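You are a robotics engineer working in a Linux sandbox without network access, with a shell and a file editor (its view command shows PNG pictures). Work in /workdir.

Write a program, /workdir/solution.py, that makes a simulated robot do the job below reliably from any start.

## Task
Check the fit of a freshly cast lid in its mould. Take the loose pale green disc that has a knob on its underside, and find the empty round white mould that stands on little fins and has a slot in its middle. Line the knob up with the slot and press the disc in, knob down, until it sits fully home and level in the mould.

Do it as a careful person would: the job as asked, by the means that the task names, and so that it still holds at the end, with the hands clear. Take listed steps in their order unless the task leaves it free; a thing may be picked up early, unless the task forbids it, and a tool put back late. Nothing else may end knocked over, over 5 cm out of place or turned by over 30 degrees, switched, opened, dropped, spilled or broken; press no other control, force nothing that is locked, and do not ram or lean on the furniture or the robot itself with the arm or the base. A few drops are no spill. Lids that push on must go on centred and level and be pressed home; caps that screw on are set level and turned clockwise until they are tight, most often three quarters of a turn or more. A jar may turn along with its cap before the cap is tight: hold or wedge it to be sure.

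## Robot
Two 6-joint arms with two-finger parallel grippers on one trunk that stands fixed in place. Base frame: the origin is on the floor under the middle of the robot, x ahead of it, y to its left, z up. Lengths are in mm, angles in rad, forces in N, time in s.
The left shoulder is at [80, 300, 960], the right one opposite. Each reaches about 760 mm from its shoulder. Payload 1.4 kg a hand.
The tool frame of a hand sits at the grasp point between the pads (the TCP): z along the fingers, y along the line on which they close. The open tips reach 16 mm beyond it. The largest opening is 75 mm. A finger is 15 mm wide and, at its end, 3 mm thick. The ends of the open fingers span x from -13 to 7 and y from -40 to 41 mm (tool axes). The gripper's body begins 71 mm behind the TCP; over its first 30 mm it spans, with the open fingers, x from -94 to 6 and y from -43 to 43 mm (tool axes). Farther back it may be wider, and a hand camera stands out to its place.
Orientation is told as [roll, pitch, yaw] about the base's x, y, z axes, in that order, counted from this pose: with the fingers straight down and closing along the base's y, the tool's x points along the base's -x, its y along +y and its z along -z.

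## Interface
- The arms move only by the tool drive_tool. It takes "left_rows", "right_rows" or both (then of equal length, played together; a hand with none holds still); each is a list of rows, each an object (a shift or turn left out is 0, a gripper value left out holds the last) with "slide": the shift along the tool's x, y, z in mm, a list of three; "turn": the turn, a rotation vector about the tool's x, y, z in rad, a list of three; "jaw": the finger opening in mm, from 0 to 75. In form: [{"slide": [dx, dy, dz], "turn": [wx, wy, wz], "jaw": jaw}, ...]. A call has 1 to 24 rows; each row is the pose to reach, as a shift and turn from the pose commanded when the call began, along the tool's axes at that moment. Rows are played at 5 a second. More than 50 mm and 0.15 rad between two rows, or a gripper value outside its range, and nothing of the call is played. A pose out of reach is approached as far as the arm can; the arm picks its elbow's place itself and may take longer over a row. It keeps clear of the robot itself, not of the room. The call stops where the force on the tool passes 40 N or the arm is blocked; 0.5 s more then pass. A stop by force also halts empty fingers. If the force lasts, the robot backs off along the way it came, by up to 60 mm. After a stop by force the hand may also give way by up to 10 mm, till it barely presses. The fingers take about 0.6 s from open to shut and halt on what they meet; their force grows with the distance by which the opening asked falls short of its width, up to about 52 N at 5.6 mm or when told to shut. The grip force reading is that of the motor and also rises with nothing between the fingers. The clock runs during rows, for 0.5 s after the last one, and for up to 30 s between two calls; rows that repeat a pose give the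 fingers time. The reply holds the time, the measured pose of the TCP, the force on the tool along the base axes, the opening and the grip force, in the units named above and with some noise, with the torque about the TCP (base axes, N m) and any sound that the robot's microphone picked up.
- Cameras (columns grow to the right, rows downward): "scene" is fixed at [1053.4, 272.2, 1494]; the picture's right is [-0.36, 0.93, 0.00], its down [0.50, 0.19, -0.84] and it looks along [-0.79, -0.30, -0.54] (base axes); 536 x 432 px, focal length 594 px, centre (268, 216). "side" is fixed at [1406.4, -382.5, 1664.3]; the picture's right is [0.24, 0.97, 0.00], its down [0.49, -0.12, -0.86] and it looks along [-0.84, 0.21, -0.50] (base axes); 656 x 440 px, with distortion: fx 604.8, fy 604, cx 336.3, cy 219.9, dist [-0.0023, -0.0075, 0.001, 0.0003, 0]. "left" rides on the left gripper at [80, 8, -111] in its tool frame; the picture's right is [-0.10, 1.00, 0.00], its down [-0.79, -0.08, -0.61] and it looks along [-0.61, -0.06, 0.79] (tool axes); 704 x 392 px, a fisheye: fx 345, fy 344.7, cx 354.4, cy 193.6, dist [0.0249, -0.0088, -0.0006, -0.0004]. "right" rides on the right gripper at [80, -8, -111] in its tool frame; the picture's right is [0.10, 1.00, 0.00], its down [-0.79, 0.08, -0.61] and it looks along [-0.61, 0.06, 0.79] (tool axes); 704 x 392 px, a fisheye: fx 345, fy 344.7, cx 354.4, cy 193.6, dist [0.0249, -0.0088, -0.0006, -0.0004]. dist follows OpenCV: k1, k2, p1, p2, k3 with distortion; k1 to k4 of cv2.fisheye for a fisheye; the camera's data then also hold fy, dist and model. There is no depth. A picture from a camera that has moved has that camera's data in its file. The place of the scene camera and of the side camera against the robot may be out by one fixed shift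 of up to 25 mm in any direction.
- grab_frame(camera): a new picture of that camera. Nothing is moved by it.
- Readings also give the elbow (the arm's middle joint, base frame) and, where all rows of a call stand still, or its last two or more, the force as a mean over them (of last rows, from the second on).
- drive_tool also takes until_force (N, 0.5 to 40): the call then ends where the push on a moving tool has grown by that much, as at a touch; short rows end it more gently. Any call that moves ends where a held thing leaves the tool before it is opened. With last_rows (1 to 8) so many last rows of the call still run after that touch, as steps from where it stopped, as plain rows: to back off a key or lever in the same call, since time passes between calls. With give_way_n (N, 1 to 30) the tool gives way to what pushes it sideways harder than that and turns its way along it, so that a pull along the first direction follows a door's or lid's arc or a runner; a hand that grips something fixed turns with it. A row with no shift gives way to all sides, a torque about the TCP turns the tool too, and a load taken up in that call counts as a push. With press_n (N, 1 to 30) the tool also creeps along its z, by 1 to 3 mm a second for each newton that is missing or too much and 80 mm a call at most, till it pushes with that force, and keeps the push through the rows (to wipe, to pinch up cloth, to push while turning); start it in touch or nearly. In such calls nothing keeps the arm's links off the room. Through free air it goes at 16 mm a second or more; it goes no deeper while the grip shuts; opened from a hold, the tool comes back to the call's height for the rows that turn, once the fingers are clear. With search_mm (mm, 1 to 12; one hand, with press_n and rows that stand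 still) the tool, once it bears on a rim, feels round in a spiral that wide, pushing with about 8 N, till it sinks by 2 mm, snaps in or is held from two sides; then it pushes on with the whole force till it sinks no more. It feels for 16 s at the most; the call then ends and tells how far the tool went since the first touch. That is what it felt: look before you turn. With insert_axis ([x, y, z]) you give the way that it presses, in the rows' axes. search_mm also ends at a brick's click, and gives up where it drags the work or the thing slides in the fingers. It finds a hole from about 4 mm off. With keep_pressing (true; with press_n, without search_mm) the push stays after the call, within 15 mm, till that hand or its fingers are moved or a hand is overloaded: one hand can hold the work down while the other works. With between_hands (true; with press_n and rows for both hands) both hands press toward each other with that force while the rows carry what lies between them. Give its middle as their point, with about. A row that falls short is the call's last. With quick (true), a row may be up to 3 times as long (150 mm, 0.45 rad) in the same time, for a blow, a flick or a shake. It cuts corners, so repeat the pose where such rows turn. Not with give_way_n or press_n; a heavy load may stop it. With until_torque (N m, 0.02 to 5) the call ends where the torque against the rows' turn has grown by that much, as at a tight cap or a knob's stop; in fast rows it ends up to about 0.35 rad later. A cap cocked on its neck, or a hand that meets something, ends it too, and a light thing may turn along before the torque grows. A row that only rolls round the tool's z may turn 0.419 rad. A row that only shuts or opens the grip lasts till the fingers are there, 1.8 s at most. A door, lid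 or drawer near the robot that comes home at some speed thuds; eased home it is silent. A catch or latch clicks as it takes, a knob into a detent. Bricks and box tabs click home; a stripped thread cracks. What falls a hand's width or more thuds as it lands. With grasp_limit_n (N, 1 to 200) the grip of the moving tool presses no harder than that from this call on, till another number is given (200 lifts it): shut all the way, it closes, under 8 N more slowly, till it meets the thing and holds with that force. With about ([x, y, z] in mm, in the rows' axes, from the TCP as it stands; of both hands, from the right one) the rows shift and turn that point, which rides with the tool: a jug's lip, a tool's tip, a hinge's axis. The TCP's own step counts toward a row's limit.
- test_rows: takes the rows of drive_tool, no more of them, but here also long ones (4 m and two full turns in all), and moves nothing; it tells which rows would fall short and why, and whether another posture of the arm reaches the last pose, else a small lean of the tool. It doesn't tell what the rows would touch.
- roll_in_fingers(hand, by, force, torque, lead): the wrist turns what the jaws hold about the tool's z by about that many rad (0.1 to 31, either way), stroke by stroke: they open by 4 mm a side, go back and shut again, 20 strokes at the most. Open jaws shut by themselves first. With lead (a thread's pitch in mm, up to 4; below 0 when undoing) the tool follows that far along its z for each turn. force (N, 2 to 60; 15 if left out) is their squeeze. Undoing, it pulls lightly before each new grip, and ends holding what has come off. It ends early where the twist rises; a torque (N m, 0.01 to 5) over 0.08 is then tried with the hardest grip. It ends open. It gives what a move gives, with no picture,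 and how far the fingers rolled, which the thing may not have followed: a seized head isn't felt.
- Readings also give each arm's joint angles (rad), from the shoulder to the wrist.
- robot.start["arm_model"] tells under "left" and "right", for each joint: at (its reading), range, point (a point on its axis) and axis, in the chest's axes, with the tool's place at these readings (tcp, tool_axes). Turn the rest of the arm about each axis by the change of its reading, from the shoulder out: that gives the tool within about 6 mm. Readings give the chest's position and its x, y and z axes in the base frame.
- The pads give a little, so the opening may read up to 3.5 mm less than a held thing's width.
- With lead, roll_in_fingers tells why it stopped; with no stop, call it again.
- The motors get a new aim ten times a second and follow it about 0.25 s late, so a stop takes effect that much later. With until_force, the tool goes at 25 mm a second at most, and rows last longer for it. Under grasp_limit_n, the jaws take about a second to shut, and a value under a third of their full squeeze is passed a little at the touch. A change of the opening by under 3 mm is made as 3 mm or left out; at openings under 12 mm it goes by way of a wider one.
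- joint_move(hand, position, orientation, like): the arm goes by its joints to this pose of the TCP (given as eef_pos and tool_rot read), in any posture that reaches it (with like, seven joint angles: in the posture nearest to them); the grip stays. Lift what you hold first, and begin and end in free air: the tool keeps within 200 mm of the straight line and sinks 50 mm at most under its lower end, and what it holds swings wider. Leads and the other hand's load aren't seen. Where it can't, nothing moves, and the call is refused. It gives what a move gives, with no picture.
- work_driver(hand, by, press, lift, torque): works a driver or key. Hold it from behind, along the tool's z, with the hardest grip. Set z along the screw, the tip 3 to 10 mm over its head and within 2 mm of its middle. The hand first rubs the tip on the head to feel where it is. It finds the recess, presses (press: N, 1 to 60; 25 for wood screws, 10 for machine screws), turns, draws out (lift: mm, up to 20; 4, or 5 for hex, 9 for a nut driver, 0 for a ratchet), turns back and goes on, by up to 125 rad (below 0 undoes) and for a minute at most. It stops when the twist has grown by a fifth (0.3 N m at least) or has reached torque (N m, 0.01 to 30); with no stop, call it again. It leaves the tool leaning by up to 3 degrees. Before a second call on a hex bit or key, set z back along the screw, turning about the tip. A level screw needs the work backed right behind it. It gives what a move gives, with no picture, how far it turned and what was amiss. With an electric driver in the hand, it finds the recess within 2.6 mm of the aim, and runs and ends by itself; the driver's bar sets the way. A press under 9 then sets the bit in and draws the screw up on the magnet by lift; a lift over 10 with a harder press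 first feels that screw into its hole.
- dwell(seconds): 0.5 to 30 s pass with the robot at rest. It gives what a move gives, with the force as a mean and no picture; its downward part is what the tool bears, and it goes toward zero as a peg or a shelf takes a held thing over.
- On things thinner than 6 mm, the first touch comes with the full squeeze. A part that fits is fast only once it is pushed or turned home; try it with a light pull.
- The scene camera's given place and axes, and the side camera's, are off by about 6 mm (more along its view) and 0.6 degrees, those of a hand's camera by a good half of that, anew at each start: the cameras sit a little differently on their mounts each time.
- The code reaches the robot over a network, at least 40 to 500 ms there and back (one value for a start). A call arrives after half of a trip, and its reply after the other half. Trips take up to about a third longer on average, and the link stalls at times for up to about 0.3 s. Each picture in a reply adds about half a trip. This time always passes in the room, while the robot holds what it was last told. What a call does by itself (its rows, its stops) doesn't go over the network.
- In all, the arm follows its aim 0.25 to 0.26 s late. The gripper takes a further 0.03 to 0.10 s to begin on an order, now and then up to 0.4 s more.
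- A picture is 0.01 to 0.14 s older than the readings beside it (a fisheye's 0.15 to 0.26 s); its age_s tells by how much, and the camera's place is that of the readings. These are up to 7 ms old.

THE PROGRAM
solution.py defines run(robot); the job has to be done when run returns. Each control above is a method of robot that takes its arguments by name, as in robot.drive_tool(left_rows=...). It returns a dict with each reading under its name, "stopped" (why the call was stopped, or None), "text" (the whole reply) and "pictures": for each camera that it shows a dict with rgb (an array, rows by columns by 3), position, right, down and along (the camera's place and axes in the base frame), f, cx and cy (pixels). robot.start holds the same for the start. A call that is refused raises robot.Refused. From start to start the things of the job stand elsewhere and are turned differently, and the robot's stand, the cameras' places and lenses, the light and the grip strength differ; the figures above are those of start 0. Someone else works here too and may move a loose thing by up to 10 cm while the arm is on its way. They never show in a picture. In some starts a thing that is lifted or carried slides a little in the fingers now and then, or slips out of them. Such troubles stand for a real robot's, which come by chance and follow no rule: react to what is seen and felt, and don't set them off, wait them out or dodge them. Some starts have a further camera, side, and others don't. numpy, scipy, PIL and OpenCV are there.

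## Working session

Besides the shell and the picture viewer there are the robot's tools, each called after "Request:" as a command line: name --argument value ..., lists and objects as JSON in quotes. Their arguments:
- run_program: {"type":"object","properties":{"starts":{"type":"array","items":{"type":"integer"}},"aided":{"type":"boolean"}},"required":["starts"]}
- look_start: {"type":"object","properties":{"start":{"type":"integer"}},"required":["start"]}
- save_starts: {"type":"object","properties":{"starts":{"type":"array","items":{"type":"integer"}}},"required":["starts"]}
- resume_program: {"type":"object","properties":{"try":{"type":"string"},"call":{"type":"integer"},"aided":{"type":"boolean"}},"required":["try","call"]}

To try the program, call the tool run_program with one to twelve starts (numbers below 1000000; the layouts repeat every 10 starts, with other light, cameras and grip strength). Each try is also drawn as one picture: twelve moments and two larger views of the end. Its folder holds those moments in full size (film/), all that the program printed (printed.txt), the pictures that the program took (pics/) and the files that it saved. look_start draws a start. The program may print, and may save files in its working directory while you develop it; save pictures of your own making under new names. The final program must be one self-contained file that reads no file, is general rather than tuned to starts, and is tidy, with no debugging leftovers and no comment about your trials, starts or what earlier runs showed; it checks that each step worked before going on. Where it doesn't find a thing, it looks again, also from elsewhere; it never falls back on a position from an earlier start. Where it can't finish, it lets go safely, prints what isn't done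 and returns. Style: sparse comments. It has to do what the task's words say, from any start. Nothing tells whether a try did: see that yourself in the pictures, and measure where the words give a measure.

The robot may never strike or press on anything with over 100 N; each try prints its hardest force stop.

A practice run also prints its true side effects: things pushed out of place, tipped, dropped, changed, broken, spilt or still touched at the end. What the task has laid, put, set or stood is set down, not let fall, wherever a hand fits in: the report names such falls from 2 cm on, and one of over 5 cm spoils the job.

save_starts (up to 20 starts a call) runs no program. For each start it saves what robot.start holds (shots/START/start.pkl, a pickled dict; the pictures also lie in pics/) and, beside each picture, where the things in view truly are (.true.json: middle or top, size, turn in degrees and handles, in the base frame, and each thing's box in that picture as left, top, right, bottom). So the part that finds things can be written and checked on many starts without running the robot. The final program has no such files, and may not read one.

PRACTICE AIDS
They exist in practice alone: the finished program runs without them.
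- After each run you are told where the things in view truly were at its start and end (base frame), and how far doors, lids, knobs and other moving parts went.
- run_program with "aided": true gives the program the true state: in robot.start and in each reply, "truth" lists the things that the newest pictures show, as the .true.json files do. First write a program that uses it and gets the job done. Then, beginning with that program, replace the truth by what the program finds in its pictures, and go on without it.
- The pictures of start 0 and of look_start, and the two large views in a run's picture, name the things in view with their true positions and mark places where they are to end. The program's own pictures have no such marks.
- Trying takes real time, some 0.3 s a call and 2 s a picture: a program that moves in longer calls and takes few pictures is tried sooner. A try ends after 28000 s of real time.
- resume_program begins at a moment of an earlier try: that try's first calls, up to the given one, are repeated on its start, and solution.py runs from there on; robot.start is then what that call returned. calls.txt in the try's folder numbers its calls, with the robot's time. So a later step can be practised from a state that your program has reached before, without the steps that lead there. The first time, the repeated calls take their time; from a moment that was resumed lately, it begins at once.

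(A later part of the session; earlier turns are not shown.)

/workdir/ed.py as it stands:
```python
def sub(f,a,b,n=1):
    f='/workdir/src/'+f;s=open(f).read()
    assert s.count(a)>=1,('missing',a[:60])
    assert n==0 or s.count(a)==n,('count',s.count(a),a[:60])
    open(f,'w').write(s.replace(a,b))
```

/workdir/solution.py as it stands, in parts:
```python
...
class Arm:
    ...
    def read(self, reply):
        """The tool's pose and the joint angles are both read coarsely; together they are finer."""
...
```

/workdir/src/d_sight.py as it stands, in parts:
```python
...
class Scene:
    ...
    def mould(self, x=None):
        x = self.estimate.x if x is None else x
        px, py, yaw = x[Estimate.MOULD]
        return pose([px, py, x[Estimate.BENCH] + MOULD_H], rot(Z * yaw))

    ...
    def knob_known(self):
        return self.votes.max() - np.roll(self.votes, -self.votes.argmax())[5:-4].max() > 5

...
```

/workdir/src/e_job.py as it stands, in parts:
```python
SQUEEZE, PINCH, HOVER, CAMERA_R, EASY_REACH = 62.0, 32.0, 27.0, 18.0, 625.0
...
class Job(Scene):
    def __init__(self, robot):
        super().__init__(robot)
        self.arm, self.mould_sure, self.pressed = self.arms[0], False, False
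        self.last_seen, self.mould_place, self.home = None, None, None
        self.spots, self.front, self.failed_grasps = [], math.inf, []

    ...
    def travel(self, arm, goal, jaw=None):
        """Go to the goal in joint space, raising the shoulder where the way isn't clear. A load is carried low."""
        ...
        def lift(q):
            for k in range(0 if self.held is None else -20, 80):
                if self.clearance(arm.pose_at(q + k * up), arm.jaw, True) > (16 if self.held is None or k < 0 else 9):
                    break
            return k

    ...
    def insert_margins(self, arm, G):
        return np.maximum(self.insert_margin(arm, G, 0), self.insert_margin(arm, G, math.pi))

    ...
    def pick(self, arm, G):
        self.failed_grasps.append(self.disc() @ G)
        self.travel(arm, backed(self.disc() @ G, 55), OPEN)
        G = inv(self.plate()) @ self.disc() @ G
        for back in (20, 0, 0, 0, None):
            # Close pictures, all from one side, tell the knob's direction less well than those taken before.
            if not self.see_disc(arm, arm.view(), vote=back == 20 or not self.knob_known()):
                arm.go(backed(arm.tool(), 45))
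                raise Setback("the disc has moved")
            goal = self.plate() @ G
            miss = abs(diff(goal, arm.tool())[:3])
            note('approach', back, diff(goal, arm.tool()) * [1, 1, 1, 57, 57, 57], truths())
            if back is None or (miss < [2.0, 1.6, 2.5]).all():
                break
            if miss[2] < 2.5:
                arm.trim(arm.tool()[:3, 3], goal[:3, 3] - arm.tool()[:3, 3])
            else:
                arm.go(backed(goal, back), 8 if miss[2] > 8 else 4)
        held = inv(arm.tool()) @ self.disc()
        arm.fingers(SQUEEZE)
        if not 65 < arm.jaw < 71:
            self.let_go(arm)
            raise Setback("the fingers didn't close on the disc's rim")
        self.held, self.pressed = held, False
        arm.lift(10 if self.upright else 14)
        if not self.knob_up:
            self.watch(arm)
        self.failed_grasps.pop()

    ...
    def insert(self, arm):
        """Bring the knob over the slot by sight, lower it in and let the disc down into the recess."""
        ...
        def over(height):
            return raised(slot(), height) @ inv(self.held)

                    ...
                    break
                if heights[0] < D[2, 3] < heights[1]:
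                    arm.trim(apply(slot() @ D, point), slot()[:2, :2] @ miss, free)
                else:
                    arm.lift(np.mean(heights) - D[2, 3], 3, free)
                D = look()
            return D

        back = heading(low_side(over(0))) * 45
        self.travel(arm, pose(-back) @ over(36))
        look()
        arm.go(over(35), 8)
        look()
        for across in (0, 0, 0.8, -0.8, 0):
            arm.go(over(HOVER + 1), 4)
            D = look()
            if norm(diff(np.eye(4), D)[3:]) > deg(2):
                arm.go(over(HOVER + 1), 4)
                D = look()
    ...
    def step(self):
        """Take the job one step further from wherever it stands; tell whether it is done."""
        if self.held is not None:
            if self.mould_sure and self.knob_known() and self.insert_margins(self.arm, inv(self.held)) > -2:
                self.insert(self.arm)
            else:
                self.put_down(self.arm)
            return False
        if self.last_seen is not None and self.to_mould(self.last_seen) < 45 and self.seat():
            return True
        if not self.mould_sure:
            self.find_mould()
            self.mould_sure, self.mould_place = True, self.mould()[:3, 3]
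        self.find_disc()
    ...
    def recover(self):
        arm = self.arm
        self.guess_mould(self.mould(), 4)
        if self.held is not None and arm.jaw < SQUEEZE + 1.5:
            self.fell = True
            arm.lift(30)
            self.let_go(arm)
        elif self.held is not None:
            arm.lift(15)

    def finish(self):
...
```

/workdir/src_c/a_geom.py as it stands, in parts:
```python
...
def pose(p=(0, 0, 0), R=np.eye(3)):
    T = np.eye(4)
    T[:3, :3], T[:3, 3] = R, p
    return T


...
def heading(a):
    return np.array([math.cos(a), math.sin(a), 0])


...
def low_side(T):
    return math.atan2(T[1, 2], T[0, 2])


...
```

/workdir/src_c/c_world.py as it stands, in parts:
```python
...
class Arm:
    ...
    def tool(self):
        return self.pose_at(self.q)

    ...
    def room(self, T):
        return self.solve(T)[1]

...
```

```bash
cd /workdir && sed -n 275,325p src/e_job.py; cat src/a_geom.py | head -150
```

```text
            note('option', arm.side, value[i], 'here', here[i], 'direct', np.broadcast_to(direct, value.shape)[i], 'stand', stand[i], np.degrees([TURNS[i[0]], TILTS[i[1]]]))
            options.append((value[i], arm, GRASPS[i]))
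        value, arm, G = max(options, key=lambda option: option[0])
        return (arm, G) if value > -5e3 else (None, None)

    # The steps

    def too_far(self):
        return self.nearest(self.mould()[:3, 3]).distance(self.mould()[:3, 3]) > EASY_REACH + 25

    def in_the_way(self, p):
        """Whether a disc at p would be hit when the mould is drawn nearer."""
        M = self.mould()[:3, 3]
        lane = M - np.outer(np.arange(0, 240, 20), heading(self.nearest(M).azimuth(M)))
        return self.too_far() and norm((lane - p)[:, :2], axis=1).min() < 115

    def draw_mould(self):
        """Pinch the mould's wall and slide it to where a hand can work over it."""
        arm = self.use(self.nearest(self.mould()[:3, 3]))
        if not self.check_mould(arm):
            raise Setback("the mould isn't to be seen")
        M, azimuth, options = self.mould(), arm.azimuth(self.mould()[:3, 3]), []
        for side in (1, -1):
            for skew in (0.05, 0.12, 0.2, 0.3, 0.42, 0.55):
                p = M[:3, 3] + heading(azimuth + side * (math.pi / 2 + 0.2 + skew)) * (RECESS_R + MOULD_R) / 2 - 4 * Z
                for tilt in range(40, 66):
                    T = pose(p, leaning(azimuth + side * 0.2, deg(tilt))) @ pose(-FINGERTIP)
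                    room = arm.room(raised(T, 14))
                    options.append((min(room, 7, 5 * room - 8) - 80 * skew ** 2 - 0.5 * tilt, inv(M) @ T))
        G = max(options, key=lambda option: option[0])[1]
        self.travel(arm, backed(raised(M @ G, 18), 20), PINCH)
        for height in (12, 4, 0, 0, 0):
            if not self.see_mould(arm, arm.view()):
                arm.lift(25)
                raise Setback("the mould has moved")
            miss = apply(self.mould() @ G, FINGERTIP) - apply(arm.tool(), FINGERTIP)
            note('pinching', height, miss)
            if not height and miss[2] > -1.2 and norm(miss) < 4:
                break
            arm.go(raised(self.mould() @ G, height), 4, free=height > 0)
        if self.home is None:
            self.home = self.mould()
        self.mould_sure = False
        arm.fingers(9.5)
        self.guess_mould(self.mould(), 8)
        self.see_mould(arm, arm.view())
        note('pinch', arm.jaw, diff(self.mould() @ G, arm.tool()), truths())
        if arm.jaw > 10:
            before, M = arm.tool(), self.mould()
            twisted = np.clip((diff(M, self.home)[5] + math.pi / 2) % math.pi - math.pi / 2, -0.7, 0.7)
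            goal = pose(heading(azimuth) * (EASY_REACH - arm.distance(M[:3, 3])) + Z / 2) @ M @ turn(Z * twisted)
"""Seat the knobbed disc in its slotted mould.

Both things are found by fitting their outlines to pictures. The disc is gripped across its rim, its knob is
steered into the slot by the hand's camera, and it is let go, pressed home and inspected.
Lengths are in mm, angles in rad, poses are 4 x 4 matrices.
"""
import copy
import math

import cv2
import numpy as np
from numpy.linalg import inv, norm

# The disc: origin in its top face, x along the knob, which is half an ellipse.
DISC_R, DISC_T, KNOB_LONG, KNOB_DEEP, KNOB_THICK = 35.25, 4.5, 14.65, 21.75, 2.44
TIPPED = math.atan2(KNOB_DEEP, DISC_R - 2.7)
# The mould: origin in the plane of its rim, x along the slot.
MOULD_R, MOULD_H, PLATE_T, BEVEL, RECESS_R, RECESS_D = 48.0, 34.9, 9.35, 1.9, 35.4, 4.75
SLOT_LONG, SLOT_WIDE, FIN_R, FIN_THICK = 15.6, 3.15, 47.0, 2.4
# The robot.
UPPER_ARM, FOREARM, WRIST_LINK, FOREARM_BEND, MAX_STRETCH = 264.0, 252.2, 74.0, math.atan2(60, 245), 509.0
WRIST_TO_TCP = np.array([44, 0, 166.3])
JOINT_RANGE = np.array([[-2.5, -1.535, 0.04, -1.535, -1.535, -2.059], [2.5, 2.059, 3.05, 1.535, 1.535, 2.059]])
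FINGER = np.array([[-35.7, 1.2, -20], [-6.0, -0.2, 13.2], [5.5, 0.2, 15.7], [6.75, 2.6, 15.5], [6.85, 7.55, -12.4],
                   [6.9, 21.15, -45]])
FINGERTIP = np.array([6.3, 0, 15.6])
OPEN = 75.0
BENCH_GUESS = 900.0

X, Y, Z = np.eye(3)
SHOULDER = np.eye(6)[1]
DOWN = np.diag([-1.0, 1, -1])
deg = math.radians


def rot(w):
    return cv2.Rodrigues(np.asarray(w, float))[0]


def pose(p=(0, 0, 0), R=np.eye(3)):
    T = np.eye(4)
    T[:3, :3], T[:3, 3] = R, p
    return T


def turn(w):
    return pose(R=rot(w))


def raised(T, height):
    return pose(Z * height) @ T


def backed(T, distance):
    return T @ pose(-Z * distance)


def twist(x):
    return pose(x[:3], rot(x[3:]))


def diff(A, B):
    """The twist that takes A to B, in A's axes."""
    D = inv(A) @ B
    return np.concatenate([D[:3, 3], cv2.Rodrigues(D[:3, :3])[0].ravel()])


def apply(T, P):
    return P @ T[:3, :3].T + T[:3, 3]


def apply_all(T, P):
    return P @ np.swapaxes(T[..., :3, :3], -1, -2) + T[..., None, :3, 3]


def unit(v):
    return v / np.maximum(norm(v, axis=-1, keepdims=True), 1e-9)


def heading(a):
    return np.array([math.cos(a), math.sin(a), 0])


def leaning(azimuth, tilt):
    """The tool's axes with the fingers leaning out by tilt towards azimuth."""
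    return rot(Z * azimuth) @ rot(-Y * tilt) @ DOWN


def slope(T):
    return math.acos(np.clip(T[2, 2], -1, 1))


def low_side(T):
    return math.atan2(T[1, 2], T[0, 2])


def forward(q, base):
    swing, pitch = rot(Z * q[0]), q[1] + q[2] + q[3] - math.pi
    angles, links = np.array([q[1], q[1] + q[2] - FOREARM_BEND, pitch]), [UPPER_ARM, FOREARM, -WRIST_LINK]
    R = swing @ rot(Y * pitch) @ rot(X * q[4]) @ rot(Z * q[5]) @ DOWN
    return pose(base + swing @ [20 + np.sin(angles) @ links, 0, np.cos(angles) @ links] + R @ WRIST_TO_TCP, R)


def inverse(T, base):
    """Joint angles for tool poses, and by how much each pose lies beyond the stretched arm."""
    x, y, z = np.moveaxis(T[..., :3, 3] - T[..., :3, :3] @ WRIST_TO_TCP - base, -1, 0)
    swing, M = np.arctan2(y, x), T[..., :3, :3] @ DOWN
    c, s = np.cos(swing)[..., None], np.sin(swing)[..., None]
    out, side = c * M[..., 0, :] + s * M[..., 1, :], c * M[..., 1, :] - s * M[..., 0, :]
    pitch = np.arctan2(out[..., 2], M[..., 2, 2])
    r, z = np.hypot(x, y) - 20 + WRIST_LINK * np.sin(pitch), z + WRIST_LINK * np.cos(pitch)
    far = np.hypot(r, z)
    d = np.clip(far, 20, UPPER_ARM + FOREARM - 0.01)
    shoulder = np.arctan2(r, z) - np.arccos((UPPER_ARM ** 2 + d * d - FOREARM ** 2) / (2 * UPPER_ARM * d))
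    elbow = FOREARM_BEND + np.arccos((d * d - UPPER_ARM ** 2 - FOREARM ** 2) / (2 * UPPER_ARM * FOREARM))
    yaw, roll = np.arcsin(np.clip(-side[..., 2], -1, 1)), np.arctan2(side[..., 0], side[..., 1])
    q = np.stack([swing, shoulder, elbow, pitch - shoulder - elbow + math.pi, yaw, roll], -1)
    return q, np.maximum(0.0, far - d)


def joint_room(q):
    """How far the arm is from its limits, roughly in mm."""
    bend = np.maximum(0, q[..., 2] - FOREARM_BEND)
    stretch = np.sqrt(UPPER_ARM ** 2 + FOREARM ** 2 + 2 * UPPER_ARM * FOREARM * np.cos(bend))
    return np.minimum(MAX_STRETCH - stretch, 150 * np.minimum(q - JOINT_RANGE[0], JOINT_RANGE[1] - q).min(-1))
```

```bash
cd /workdir && cat src/c_world.py
```

```text
class Setback(Exception):
    """A step didn't work; the job is taken up again from a fresh look."""


class Estimate:
    """Kalman filter over each arm's joint errors (a fixed and a wandering part), the bench height and the things."""
    BENCH, MOULD, DISC = 24, slice(25, 28), slice(28, 33)
    WANDER, PLAY = deg(0.4), deg(0.08)

    def __init__(self):
        arm = [deg(1.5)] + [deg(2.8)] * 5 + [self.WANDER] * 6
        self.x, self.P = np.zeros(33), np.diag(np.array(arm * 2 + [6] + [0] * 8) ** 2)
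        self.x[self.BENCH] = BENCH_GUESS

    def reset(self, part, value, spread):
        self.x[part], self.P[part], self.P[:, part] = value, 0, 0
        self.P[part, part] = np.diag(np.square(spread))

    def moved(self, first, way):
        part, keep = slice(first + 6, first + 12), math.exp(-way / 1.5)
        self.x[part] *= keep
        self.P[part] *= keep
        self.P[:, part] *= keep
        self.P[part, part] += np.eye(6) * (self.WANDER ** 2 * (1 - keep ** 2) + self.PLAY ** 2 * min(1, way / 0.01))

    def linearise(self, seen):
        T = seen(self.x)
        return T, np.column_stack([diff(T, seen(self.x + e * 1e-3)) * 1e3 for e in np.eye(len(self.x))])

    def predict(self, seen):
        T, J = self.linearise(seen)
        return T, J @ self.P @ J.T

    def update(self, seen, T, noise):
        before = self.x
        for _ in range(3):
            G, J = self.linearise(seen)
            gain = self.P @ J.T @ inv(J @ self.P @ J.T + noise)
            self.x = before + gain @ (diff(G, T) + J @ (self.x - before))
        self.P = self.P - gain @ J @ self.P
        self.P = (self.P + self.P.T) / 2


class Arm:
    """Takes true tool poses and drives the joints to them, pushing through their friction."""
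    FRICTION = np.array([4, 12, 12, 12, 8, 7]) * 1e-3
    STIFFNESS = np.array([80, 80, 80, 13, 13, 13]) * 1e3

    def __init__(self, robot, side, estimate):
        self.robot, self.side, self.estimate = robot, side, estimate
        self.first, self.sign = (0, 1) if side == "left" else (12, -1)
        self.base = np.round(robot.start["chest position"], -1) + [60, 300 * self.sign, 0]
        self.q, self.parked = None, False
        self.read(robot.start)
        self.aim, self.lag = self.q, np.array([self.FRICTION, -self.FRICTION])
        picture = robot.grab_frame(camera=side)["pictures"][side]
        self.mount, self.mount_score = inv(forward(self.q, self.base)) @ View(picture).given, 0.0
        self.view(picture)

    def read(self, reply):
        """The tool's pose and the joint angles are both read coarsely; together they are finer."""
        roll, pitch, yaw = reply[self.side + "_tool_rot"]
        T = pose(reply[self.side + "_eef_pos"], rot(Z * yaw) @ rot(Y * pitch) @ rot(X * roll) @ DOWN)
        q = inverse(T, self.base)[0]
        a = reply[self.side + "_joint angles"]
        gap = np.array([-self.sign * a[0], a[1], a[3], a[4], self.sign * (a[5] - math.pi / 2), self.sign * a[6]]) - q
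        if abs(gap).max() < 0.03:
            T = forward(q, self.base)
            J = np.column_stack([diff(T, forward(q + e * 1e-3, self.base)) * 1e3 for e in np.eye(6)])
            q = q + np.linalg.solve(J.T @ stiffness(0.2, 1e-3) @ J * 6e-4 ** 2 + np.eye(6), gap)
        if self.q is not None:
            self.estimate.moved(self.first, norm(q - self.q))
        self.q, self.jaw, self.reply = q, reply[self.side + "_gripper_width"], reply

    def view(self, picture=None):
        """A picture of the hand's camera. The open fingers in it tell how the camera sits on its mount."""
        view = View(picture or self.robot.grab_frame(camera=self.side)["pictures"][self.side])
        if self.jaw > OPEN - 1 and self.mount_score < 0.88:
            fit = view.refine(finger_model(self.jaw), inv(self.mount), stiffness(7, 0.005), (12, 8, 5, 3, 2, 1.2, 0.7))
            if fit.score > max(0.55, self.mount_score):
                self.mount, self.mount_score = inv(fit.T), fit.score
        view.mask_hand(self.mount, self.jaw)
        return view

    def errors(self, x=None):
        x = self.estimate.x if x is None else x
        return x[self.first:self.first + 6] + x[self.first + 6:self.first + 12]

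    def pose_at(self, q, x=None):
        return forward(q + self.errors(x), self.base)

    def tool(self):
        return self.pose_at(self.q)

    def camera(self, x=None):
        return self.pose_at(self.q, x) @ self.mount

    def solve(self, T):
        q, beyond = inverse(T, self.base)
        q = q - self.errors()
        return q, joint_room(q) - beyond

    def room(self, T):
        return self.solve(T)[1]

    def joints(self, T):
        q, room = self.solve(T)
        if room < 0:
            raise Setback("a pose is out of the %s arm's reach" % self.side)
        return q

    def azimuth(self, p):
        return math.atan2(p[1] - self.base[1], p[0] - self.base[0])

    def distance(self, p):
        return norm(p[:2] - self.base[:2])

    def jacobian(self, q, point):
        here = apply(self.pose_at(q), point)
        return np.column_stack([apply(self.pose_at(q + e * 1e-3), point) - here for e in np.eye(6)]) * 1e3

    def divide(self, knots, pace, angle):
        path = []
        for a, b in zip(knots, knots[1:]):
            d = diff(forward(a, self.base), forward(b, self.base))
            path += list(np.linspace(a, b, 1 + math.ceil(max(norm(d[:3]) / pace, norm(d[3:]) / angle, 0.01)))[1:])
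        return path

    def send(self, aims, jaw=None):
        aims = self.divide([self.aim] + aims, 45, 0.135)
        for i in range(0, len(aims), 24):
            start, rows = forward(self.aim, self.base), []
            for q in aims[i:i + 24]:
                d = diff(start, forward(q, self.base))
                rows.append({"slide": d[:3].tolist(), "turn": d[3:].tolist(), **({} if jaw is None else {"jaw": jaw})})
            self.read(self.robot.drive_tool(**{self.side + "_rows": rows}))
            self.aim, self.parked, stopped = q, False, self.reply["stopped"]
            if stopped:
                self.settle()
                raise Setback("the %s arm was stopped: %s" % (self.side, stopped))

    def settle(self):
        """Bring the arm's command to where the arm is."""
        reply, self.aim = self.reply, self.q
        if "now the measured one" not in reply["text"]:
            self.read(self.robot.joint_move(hand=self.side, position=list(reply[self.side + "_eef_pos"]),
                                            orientation=list(reply[self.side + "_tool_rot"]),
                                            like=list(reply[self.side + "_joint angles"])))

    def follow(self, knots, pace=30.0, jaw=None, free=True):
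        """Pass through the joint angles at pace mm a row. In free air, what is left short tunes the push."""
        path = self.divide([self.q] + list(knots), pace, min(0.1, pace / 200))
        marks, n = np.vstack([self.q, path]), len(path)
        ways = [np.sign(d) * (abs(d) > 1.5e-3) for d in (marks[min(i + 3, n)] - marks[max(i - 2, 0)] for i in range(n))]
        rest = np.clip(self.lag.mean(0), -self.FRICTION / 3, self.FRICTION / 3)
        aims = [q + np.select([way > 0, way < 0], list(self.lag), rest) for q, way in zip(path, ways)]
        self.send(aims + aims[-1:] * 2 + [path[-1] + rest], jaw)
        short = path[-1] - self.q
        note('moved', self.side, n, np.round(short * 1e3), 'jaw', self.jaw)
        if free and abs(short).max() > 0.06:
            self.settle()
            raise Setback("the %s arm fell short of its goal" % self.side)
        if free:
            share = 0.15 * abs(ways[-1]) + 0.35 * np.clip([ways[-1], -ways[-1]], 0, 1)
            most = 2.5 * self.FRICTION
            self.lag = np.clip(self.lag + share * np.clip(short, -0.008, 0.008), -most, most)

    def go(self, goal, pace=8.0, **options):
        """A straight line to the goal."""
        here, end = self.tool(), self.joints(goal)
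        d = diff(here, goal)
        n = math.ceil(norm(d[:3]) / max(pace, 15) + 0.01)
        q, room = self.solve(np.array([here @ twist(d * i / n) for i in range(1, n + 1)]))
        self.follow(list(q[:-1][room[:-1] > 0]) + [end], pace, **options)

    def trim(self, point, shift, free=True):
        """Shift a point by the wrist alone, which is finer than the whole arm. Given x and y only, z is left open."""
        J = self.jacobian(self.q, apply(inv(self.tool()), point))[:len(shift), 3:5]
        self.follow([self.q + np.r_[0, 0, 0, np.linalg.lstsq(J, shift, rcond=0.1)[0], 0]], 4, free=free)

    def lift(self, height, pace=8.0, free=False):
        """Up or down by the shoulder alone, which needs no room to reach."""
        self.follow([self.q + SHOULDER * height / self.jacobian(self.q, FINGERTIP)[2, 1]], pace, free=free)

    def push(self, poses, forces):
        """Pass through the poses, aiming so far beyond each that the soft joints give the fingertips its force."""
        aims = []
        for T, force in zip(poses, forces):
            q = self.joints(T)
            give = self.jacobian(q, FINGERTIP).T @ force / self.STIFFNESS
            aims.append(q + self.lag.mean(0) + give + np.clip(give / 2, -self.FRICTION / 2, self.FRICTION / 2))
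        self.send(aims)

    def fingers(self, jaw):
        self.send([self.aim] * 4, jaw)
```

```bash
cd /workdir && cp -r src src_d && python3 - <<'E'
from ed import sub
sub('e_job.py','''        back = heading(low_side(over(0))) * 45
        self.travel(arm, pose(-back) @ over(36))
''','''        self.insertions += 1
        behind = np.array([pose(-heading(low_side(over(0))) * back) @ over(36) for back in (45, 30, 15, 0)])
        self.travel(arm, behind[np.argmax(arm.room(behind) > 1)])
''')
sub('e_job.py','''        self.held, self.pressed = held, False
''','''        self.held, self.pressed, self.insertions = held, False, 0
''')
sub('e_job.py','''        self.arm, self.mould_sure, self.pressed = self.arms[0], False, False
''','''        self.arm, self.mould_sure, self.pressed, self.insertions = self.arms[0], False, False, 0
''')
sub('e_job.py','''            if self.mould_sure and self.knob_known() and self.insert_margins(self.arm, inv(self.held)) > -2:
                self.insert(self.arm)
''','''            ready = self.mould_sure and self.knob_known() and self.insertions < 2
            if ready and self.insert_margins(self.arm, inv(self.held)) > -2:
                self.insert(self.arm)
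''')
sub('e_job.py','''        elif self.held is not None:
            arm.lift(15)
''','''        elif self.held is not None and (arm.tool() @ self.held)[2, 3] < self.mould()[2, 3] + HOVER:
            arm.lift(15)
''')
E
cat src/x12.py; cat src/x5.py; cat mkx.sh; cat ev.py; cat src/d_sight.py
```

```text
_insert = Job.insert
def insert(self, arm):
    if getattr(self, 'dropped', False): return _insert(self, arm)
    self.dropped = True
    rng = np.random.default_rng(int(np.asarray(self.robot.start['pictures']['scene']['rgb']).sum()))
    flip = max((0, math.pi), key=lambda a: self.insert_margin(arm, inv(self.held), a))
    T = raised(self.mould() @ turn(Z * flip), 35) @ inv(self.held)
    r = rng.choice([36, 39, 42])
    a = low_side(T) + math.pi + rng.uniform(-1.2, 1.2)
    self.travel(arm, pose(heading(a) * r) @ T)
    self.watch(arm)
    arm.fingers(OPEN); arm.fingers(OPEN); arm.fingers(SQUEEZE); arm.view()
    note('X dropped', r, truths())
    raise Setback('staged drop')
Job.insert = insert
_insert = Job.insert
def insert(self, arm):
    if getattr(self, 'dropped', False): return _insert(self, arm)
    self.dropped = True
    rng = np.random.default_rng(int(np.asarray(self.robot.start['pictures']['scene']['rgb']).sum()))
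    flip = max((0, math.pi), key=lambda a: self.insert_margin(arm, inv(self.held), a))
    T = raised(self.mould() @ turn(Z * flip), 35) @ inv(self.held)
    r = rng.choice([8, 12, 20, 28, 36])
    a = low_side(T) + math.pi + rng.uniform(-1.2, 1.2)
    self.travel(arm, pose(heading(a) * r) @ T)
    self.watch(arm)
    arm.fingers(OPEN); arm.fingers(OPEN); arm.fingers(SQUEEZE); arm.view()
    note('X dropped', r, truths())
    raise Setback('staged drop')
Job.insert = insert
python - "$1" <<'P'
import sys
s=''.join(open('src/'+f).read() for f in ('a_geom.py','b_vision.py','c_world.py','d_sight.py','e_job.py',sys.argv[1],'dev.py'))
open('solution.py','w').write(s)
P
import sys,glob,pickle,numpy as np,re
for d in sorted(glob.glob(f'runs/{sys.argv[1]}*')):
    L,N=pickle.load(open(d+'/log.pkl','rb'))
    out=[];prev=None
    for i,(n,k,r) in enumerate(L):
        jaw=[r.get(s+'_gripper_width') for s in('left','right')]
        if jaw[0] is not None: held=any(63<j<72 for j in jaw)
        for t in r.get('truth') or []:
            if t['name']=='knobbed disc casting':
                c=np.array(t['centre'])
                if prev is not None and not held and not pheld and (np.linalg.norm(c-prev)>12 or abs(t['tilt']-pt)>8): out.append('%d:MOVED%d/t%d'%(i,np.linalg.norm(c-prev),t['tilt']))
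                prev,pheld,pt=c,held,t['tilt']
    tags=[]
    for i,s,_ in N:
        w=s.split()[0]
        if w in('stood','released','righted','raked','drawn','returned','rubbed','nudged','pressed','turned'): tags.append('%d:%s'%(i,w[:4])+('(%s)'%re.search(r'(\d+)\.0\] \S+ (\d+)',s).expand(r'\1,\2') if w in('released','stood') and 'TRUTH' in s else ''))
        if w=='SETBACK': tags.append('%d:SB[%s]'%(i,s[8:].split('TRUTH')[0].strip()[-32:]))
    rel=sum(s.startswith('REL') for _,s,_ in N); slid=sum(s.startswith('held 1') or s.startswith('held 2.5') for _,s,_ in N)
    print(d[5:],len(L),'rel',rel,'slid',slid,'side' if 'side' in L[0][2]['pictures'] else '-',' '.join(sorted(out+tags,key=lambda s:int(s.split(':')[0]))))
SPINS = np.arange(60) * math.pi / 60
GRIP = np.array([1.5, 0, 9.5])
KNOB_TIP = -Z * (DISC_T + KNOB_DEEP)
CORE = np.vstack([RING[::4] * 12, RING[::2] * 27]) - Z * DISC_T / 2
# Ways for the disc to rest, as tilt and height of its top's middle above the bench.
UPRIGHT = (0.0, -KNOB_TIP[2])
TIPPED_OVER = (TIPPED, DISC_R * math.sin(TIPPED) + DISC_T * math.cos(TIPPED))
KNOB_UP = (0.0, DISC_T)
IN_MOULD = [(deg(tilt), MOULD_H + height) for tilt, height in ((0, 0), (4.5, 2), (0, 10), (12, 7))]
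ON_MOULD = [(deg(tilt), MOULD_H + height) for tilt, height in ((0, 21.5), (14, 9), (26, 19), (35, 19))]


def resting(x, y, side, tilt, z):
    return pose([x, y, z], rot(tilt * np.cross(Z, heading(side))))


def best_fit(view, model, guesses, reach, prior, keep=4, anchor=None):
    """The best fit within reach pixels of the guesses. Colour tells the disc from its shadow."""
    def likely(T):
        return model is mould_model or pale_green(view, T)

    def slide(T):
        tries = (view.slide(model, T, r) for r in (reach, reach / 3))
        return next((s for s in tries if likely(s[1])), (-1, T))

    slid = sorted(map(slide, guesses), key=lambda s: -s[0])[:keep]
    starts = [view.slide(model, T, 8)[1] for _, T in slid] + ([] if anchor is None else [anchor])
    return max((view.refine(model, T, prior, guess=anchor) for T in starts), key=lambda fit: fit.mass * likely(fit.T))


def best_turn(view, model, fit, angles, prior):
    fits = [view.refine(model, fit.T @ turn(Z * a), prior, (2, 1.3, 0.9, 0.6)) for a in angles]
    return max(fits + [fit], key=lambda f: f.mass)


def knob_votes(view, T):
    """Evidence for each of SPINS as the knob's direction in the plate's frame T."""
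    prior = stiffness(1.5, [0.02, 0.02, 1e-4])
    fits = [view.refine(disc_model, T @ turn(Z * a), prior, (1.2, 0.7)) for a in SPINS]
    return np.array([view.evidence(knob_model, fit.T) for fit in fits])


def peak(votes):
    i = int(votes.argmax())
    left, mid, right = votes.take([i - 1, i, i + 1], mode="wrap")
    return SPINS[i] + SPINS[1] * 0.5 * (left - right) / min(left - 2 * mid + right, -1e-6)


def glaring(view, T):
    """Whether the plate at T is so overexposed that little colour is left to tell."""
    return np.median(view.sample(view.rgb, apply(T, CORE))[:, 1]) >= 250


def pale_green(view, T):
    green, rgb = (view.sample(image, apply(T, CORE)) for image in (view.green, view.rgb))
    if len(green) > 20 and glaring(view, T):
        return -0.01 < np.median(green) < 0.25 and np.mean((rgb[:, 1] > 240) | (green > 0.03)) > 0.85
    return len(green) > 20 and 0.045 < np.median(green) < 0.25


def fills(view, T, M):
    """Whether the plate at T is one green face that ends inside the rim of the mould at M."""
    view.solids = {in_disc: T}
    rim = view.sample(view.green, apply(M, RING * 42))
    view.solids = {in_mould: M}
    green, light = (view.sample(image, apply(T, np.vstack([CORE, RING * 30]))) for image in (view.green, view.light))
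    if min(len(rim), len(green)) < 20 or not pale_green(view, T):
        return False
    contrast = np.percentile(green, 8) - np.percentile(rim, 90)
    even = np.percentile(light, 8) > 0.69 * np.percentile(light, 92)
    return even and contrast > (-0.012 if glaring(view, T) else 0.01)


def dark_slot(view, T):
    slot = view.sample(view.light, apply(T, segment([-11, 0, -RECESS_D], [11, 0, -RECESS_D], 12)[0]))
    floor = view.sample(view.light, apply(T, RING * 22 - Z * RECESS_D))
    return len(slot) > 5 and len(floor) > 30 and np.median(slot) < 0.87 * np.percentile(floor, 20)


class Scene:
    """Where the mould and the disc are."""

    def __init__(self, robot):
        self.robot, self.estimate, self.random = robot, Estimate(), np.random.default_rng(0)
        self.arms = [Arm(robot, side, self.estimate) for side in ("left", "right")]
        self.upright, self.votes, self.held = True, np.zeros(len(SPINS)), None
        self.fell, self.knob_up = False, False

    def bench(self):
        return self.estimate.x[Estimate.BENCH]

    def mould(self, x=None):
        x = self.estimate.x if x is None else x
        px, py, yaw = x[Estimate.MOULD]
        return pose([px, py, x[Estimate.BENCH] + MOULD_H], rot(Z * yaw))

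    def plate(self, x=None):
        x = self.estimate.x if x is None else x
        return raised(resting(*x[Estimate.DISC]), x[Estimate.BENCH])

    def disc(self):
        return self.plate() @ turn(Z * peak(self.votes))

    def knob_known(self):
        return self.votes.max() - np.roll(self.votes, -self.votes.argmax())[5:-4].max() > 5

    def to_mould(self, p):
        return norm(p[:2] - self.mould()[:2, 3])

    def within_reach(self, p):
        return p[0] > 280 and min(arm.distance(p) for arm in self.arms) < 775

    def fixed_views(self):
        names = [name for name in ("scene", "side") if name in self.robot.start["pictures"]]
        return [View(self.robot.grab_frame(camera=name)["pictures"][name]) for name in names]

    def guess_mould(self, M, spread):
        self.estimate.reset(Estimate.MOULD, [*M[:2, 3], math.atan2(M[1, 0], M[0, 0])], [spread, spread, spread / 150])

    def guess_disc(self, D, spread):
        """On the bare bench the disc stands, lies tipped or has fallen knob up; at the mould it rests in many ways."""
        level, height = slope(D) < TIPPED / 2, D[2, 3] - self.bench()
        self.knob_up = self.fell and level and height < 14
        free = self.to_mould(D[:3, 3]) < 85 and not self.knob_up
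        self.upright = level and not (free or self.knob_up)
        rest = (slope(D), height) if free else UPRIGHT if self.upright else KNOB_UP if self.knob_up else TIPPED_OVER
        spreads = [spread, spread, 0.2, 0.06 * free, 0.4 * spread * free]
        self.estimate.reset(Estimate.DISC, [*D[:2, 3], low_side(D), *rest], spreads)
        self.votes = np.zeros(len(SPINS))

    def search_mould(self, view, camera):
        """Scores and poses of what fits the mould around a dark slot."""
        around = cv2.morphologyEx(view.light, cv2.MORPH_CLOSE, np.ones((15, 15)))
        view.solids, found = {}, []
        for p in view.patches((view.light < 0.85 * around) & (around > 0.7), camera, self.bench() + MOULD_H, 8, 45):
            if self.within_reach(p):
                guesses = [inv(camera) @ pose(p, rot(Z * a)) for a in SPINS[::6]]
                fit = best_fit(view, mould_model, guesses, 10, stiffness(8, [0.03, 0.03, 0.2]), 2)
                if fit.score > 0.4 and dark_slot(view, fit.T):
                    found.append((fit.score, camera @ fit.T))
        return found

    def search_disc(self, view, camera, near, radius):
        """Scores and poses of what fits the disc at the pale green patches and isn't set in another mould."""
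        view.solids, found = {in_mould: inv(camera) @ self.mould()}, []
        eye, prior = camera[:3, 3], stiffness(8, 0.02 + 0.05 * view.fisheye)

        def under(p, height):
            return eye + (p - eye) * (self.bench() + height - eye[2]) / (p[2] - eye[2])

        def guesses(p, rest, sides, lower=0):
            tilt, height = rest
            x, y, _ = under(p, height - lower)
            return [inv(camera) @ resting(x, y, side, tilt, self.bench() + height) @ turn(Z * (side + math.pi / 2))
                    for side in np.arange(sides if tilt else 1) * 2 * math.pi / sides]

        def fits_at_mould(p):
            clean = view.without_mould(view.solids[in_mould])
            return [best_fit(clean, disc_model if rest[0] else plate_model,
                             guesses(p, rest, 24) + guesses(p, rest, 24, 10), 24, stiffness(6, 0.04), 6)
                    for rest in [UPRIGHT, TIPPED_OVER] + ON_MOULD + [KNOB_UP] * self.fell]

        def fits_on_bench(p):
            # In glare the patch is only the near rim.
            upright = [T for far in (0, 15, 30) for T in guesses(p + far * unit((p - eye) * [1, 1, 0]), UPRIGHT, 1)]
            fits = [best_fit(view, plate_model, tries, 14 + 16 * view.fisheye, prior)
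                    for tries in [upright, guesses(p, TIPPED_OVER, 12)] + [guesses(p, KNOB_UP, 1)] * self.fell]
            if view.refine(surround_model, fits[0].T, stiffness(1.5, 0.02), (2, 1.3, 0.9, 0.6)).score > 0.48:
                return []
            return [max(fits, key=lambda fit: fit.score * fit.seen * pale_green(view, fit.T))]

        green = (view.green > np.where(view.rgb[..., 1] > 245, 0.02, 0.04)) & (view.green < 0.25) & (view.light > 0.35)
        for p in view.patches(green, camera, self.bench() + UPRIGHT[1], 30, 130):
            way = norm(p[:2] - near[:2])
            if not self.within_reach(p) or way > radius:
                continue
            at_mould = min(self.to_mould(p), self.to_mould(under(p, MOULD_H + 15))) < 80
            for fit in fits_at_mould(p) if at_mould else fits_on_bench(p):
                D = camera @ fit.T
                note('patch', p, 'score', fit.score, 'tilt', math.degrees(slope(D)), 'z', D[2, 3], pale_green(view, fit.T), T=fit.T, model='plate_model')
                if fit.score > (0.28 if at_mould else 0.38) and pale_green(view, fit.T):
                    found.append((fit.score * (1 + fit.seen) / 2 - 0.1 * slope(D) - way / 4000, D))
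        return found

    def best_in_all(self, views, near):
        """At the mould one picture can mislead; the disc's pose that fits all of them best."""
        found = [D for view, camera in views for _, D in self.search_disc(view, camera, near, 120)]
        views = [(view.without_mould(inv(camera) @ self.mould()), inv(camera)) for view, camera in views]

        def support(D):
            fits = [view.refine(plate_model, C @ D, stiffness(2, 0.03), (5, 3, 2, 1.3, 0.9, 0.6)) for view, C in views]
            return sum(fit.score * fit.seen * pale_green(view, fit.T) for fit, (view, _) in zip(fits, views))

        best = max(found, key=support, default=None)
        note('support', None if best is None else (support(best), best[:3, 3], math.degrees(slope(best))), truths())
        return best if best is not None and support(best) > 0.25 * len(views) else None

    def track(self, arm, view, where, model, least=0.35):
        """Look for a thing where it is expected and learn from what is seen. Returns its fit, or None."""
        def seen(x):
            return inv(arm.camera(x)) @ where(x)

        G, spread = self.estimate.predict(seen)
        if G[2, 3] < 30:
            return None
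        spread = spread + inv(stiffness(0.5, 0.007))
        pixels = math.sqrt(np.trace(spread[:3, :3])) * view.f[0] / norm(G[:3, 3])
        samples = self.random.multivariate_normal(np.zeros(6), spread, int(min(60, 2 * pixels)))
        guesses = [G] + [G @ twist(s) for s in samples]
        fit = best_fit(view, model, guesses, 10 + 2.5 * pixels, inv(4 * spread), 4 if pixels > 6 else 1, G)
        if model is mould_model:
            steps = min(15, 1 + int(math.sqrt(spread[5, 5]) / deg(1.2)))
            angles = deg(3 if steps < 15 else 6) * np.arange(-steps, steps + 1)
            fit = best_turn(view, model, fit, angles, stiffness(5, 0.04))
        spin = 0.006 if model is mould_model else 10
        noise = inv(fit.info + stiffness(100, 1)) + inv(stiffness(0.15, [0.006, 0.006, spin]))
        miss = diff(G, fit.T)
        odd = miss @ inv(spread + noise) @ miss
        note(model.__name__, 'score', fit.score, 'seen', fit.seen, 'px', pixels, 'odd', odd, miss * [1, 1, 1, 57, 57, 57], T=fit.T, model=model.__name__)
        if fit.score < least + 0.07 * (pixels > 8) or fit.seen < 0.3 or odd > 40:
            return None
        if model is plate_model and not pale_green(view, fit.T):
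            note('not green')
            return None
        self.estimate.update(seen, fit.T, noise)
        return fit

    def see_mould(self, arm, view):
        view.solids = {}
        if self.held is not None:
            view.solids = {in_disc: inv(arm.mount) @ self.held}
        elif self.to_mould(self.plate()[:3, 3]) < 75:
            view.solids = {in_disc: inv(arm.camera()) @ self.disc()}
            return self.track(arm, view, self.mould, mould_model, 0.23)
        return self.track(arm, view, self.mould, mould_model)

    def see_disc(self, arm, view, vote=True):
        view.solids = {in_mould: inv(arm.camera()) @ self.mould()}
        if self.to_mould(self.plate()[:3, 3]) < 50:
            view = view.without_mould(view.solids[in_mould])
        fit = self.track(arm, view, self.plate, plate_model, 0.35 if self.upright else 0.3)
        if fit and vote and not self.knob_up:
            G = inv(arm.camera()) @ self.plate()
            self.votes += knob_votes(view, fit.T @ turn(-Z * diff(G, fit.T)[5]))
            note('spin', math.degrees(math.atan2(*self.disc()[1::-1, 0])) % 180, self.votes.max(), self.knob_known())
        return fit

    def see_held(self, arm, view):
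        """Fit the disc between the fingers. It may have slid on the pads, but a fit that stays put is preferred."""
        view.solids = {in_mould: inv(arm.camera()) @ self.mould()}
        G = inv(arm.mount) @ self.held

        def slid(T, x, z, roll, pitch):
            return inv(arm.mount) @ pose(GRIP) @ twist([x, 0, z, roll, pitch, 0]) @ pose(-GRIP) @ arm.mount @ T

        def best(fits):
            return max(fits, key=lambda f: f.score * f.seen - 0.05 * min(1, norm(diff(G, f.T)[:3]) / 5))

        def polish(T):
            return view.refine(held_model, T, stiffness(2, [0.04, 0.04, 0.015]), (1.4, 0.9, 0.6, 0.6))

        fit = polish(G)
        for spread, tries in ((1, 14), (2.2, 40)):
            starts = [slid(G, *s) for s in self.random.normal(size=(tries, 4)) * [2.5, 2.5, 0.02, 0.06] * spread]
            prior = stiffness(4 * spread, np.array([0.08, 0.08, 0.04]) * spread)
            found = best(view.refine(held_model, T, prior, (4, 2.5, 1.5, 0.9), G) for T in starts)
            for T in (found.T, fit.T):
                starts = [slid(T, -0.6 * far, 0.8 * far, 0, pitch) for far in (-2, 2) for pitch in (-0.02, 0.02)]
                fit = best([fit, *map(polish, starts)])
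            note('held', spread, fit.score, fit.seen, diff(G, fit.T) * [1, 1, 1, 57, 57, 57], T=fit.T, model='disc_model')
            if fit.score > 0.6:
                break
        if fit.score < 0.38:
            return None
        self.held = arm.mount @ fit.T
        return fit

    def see_seated(self, arm, view):
        """The pose, in the mould's frame, of a disc that lies in it; None if none is seen there."""
        self.guess_disc(raised(self.mould(), 2), 2)
        mould = self.see_mould(arm, view)
        if not mould:
            return None
        view.solids, prior = {in_mould: mould.T}, stiffness([1.2, 1.2, 3], 0.08)
        guesses = [mould.T @ resting(0, 0, side, tilt, height - MOULD_H)
                   for tilt, height in IN_MOULD for side in (2 * SPINS[::6] if tilt else [0])]
        for fit in sorted([view.refine(plate_model, T, prior) for T in guesses], key=lambda f: -f.mass):
            D = inv(mould.T) @ fit.T
            # Distance is the least sure part of the fit; the recess fixes it.
            ray = unit(D[:3, 3] - inv(mould.T)[:3, 3])
            D[:3, 3] -= ray * np.clip(D[:2, 3] @ ray[:2] / (ray[:2] @ ray[:2]), -4, 4)
            least = 0.25 if D[2, 3] < 3.5 and slope(D) < deg(6.5) else 0.48
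            if fit.score > least and slope(D) < deg(14) and fills(view, fit.T, mould.T):
                note('seated', fit.score, fit.seen, D[:3, 3], math.degrees(slope(D)), math.degrees(low_side(self.mould() @ D)), T=fit.T, model='plate_model')
                self.guess_disc(self.mould() @ D, 2)
                return D
        return None
```

```bash
cd /workdir && sh mkx.sh x12.py && python3 -c "import ast;ast.parse(open('solution.py').read())"
```

```text
(no output)
```

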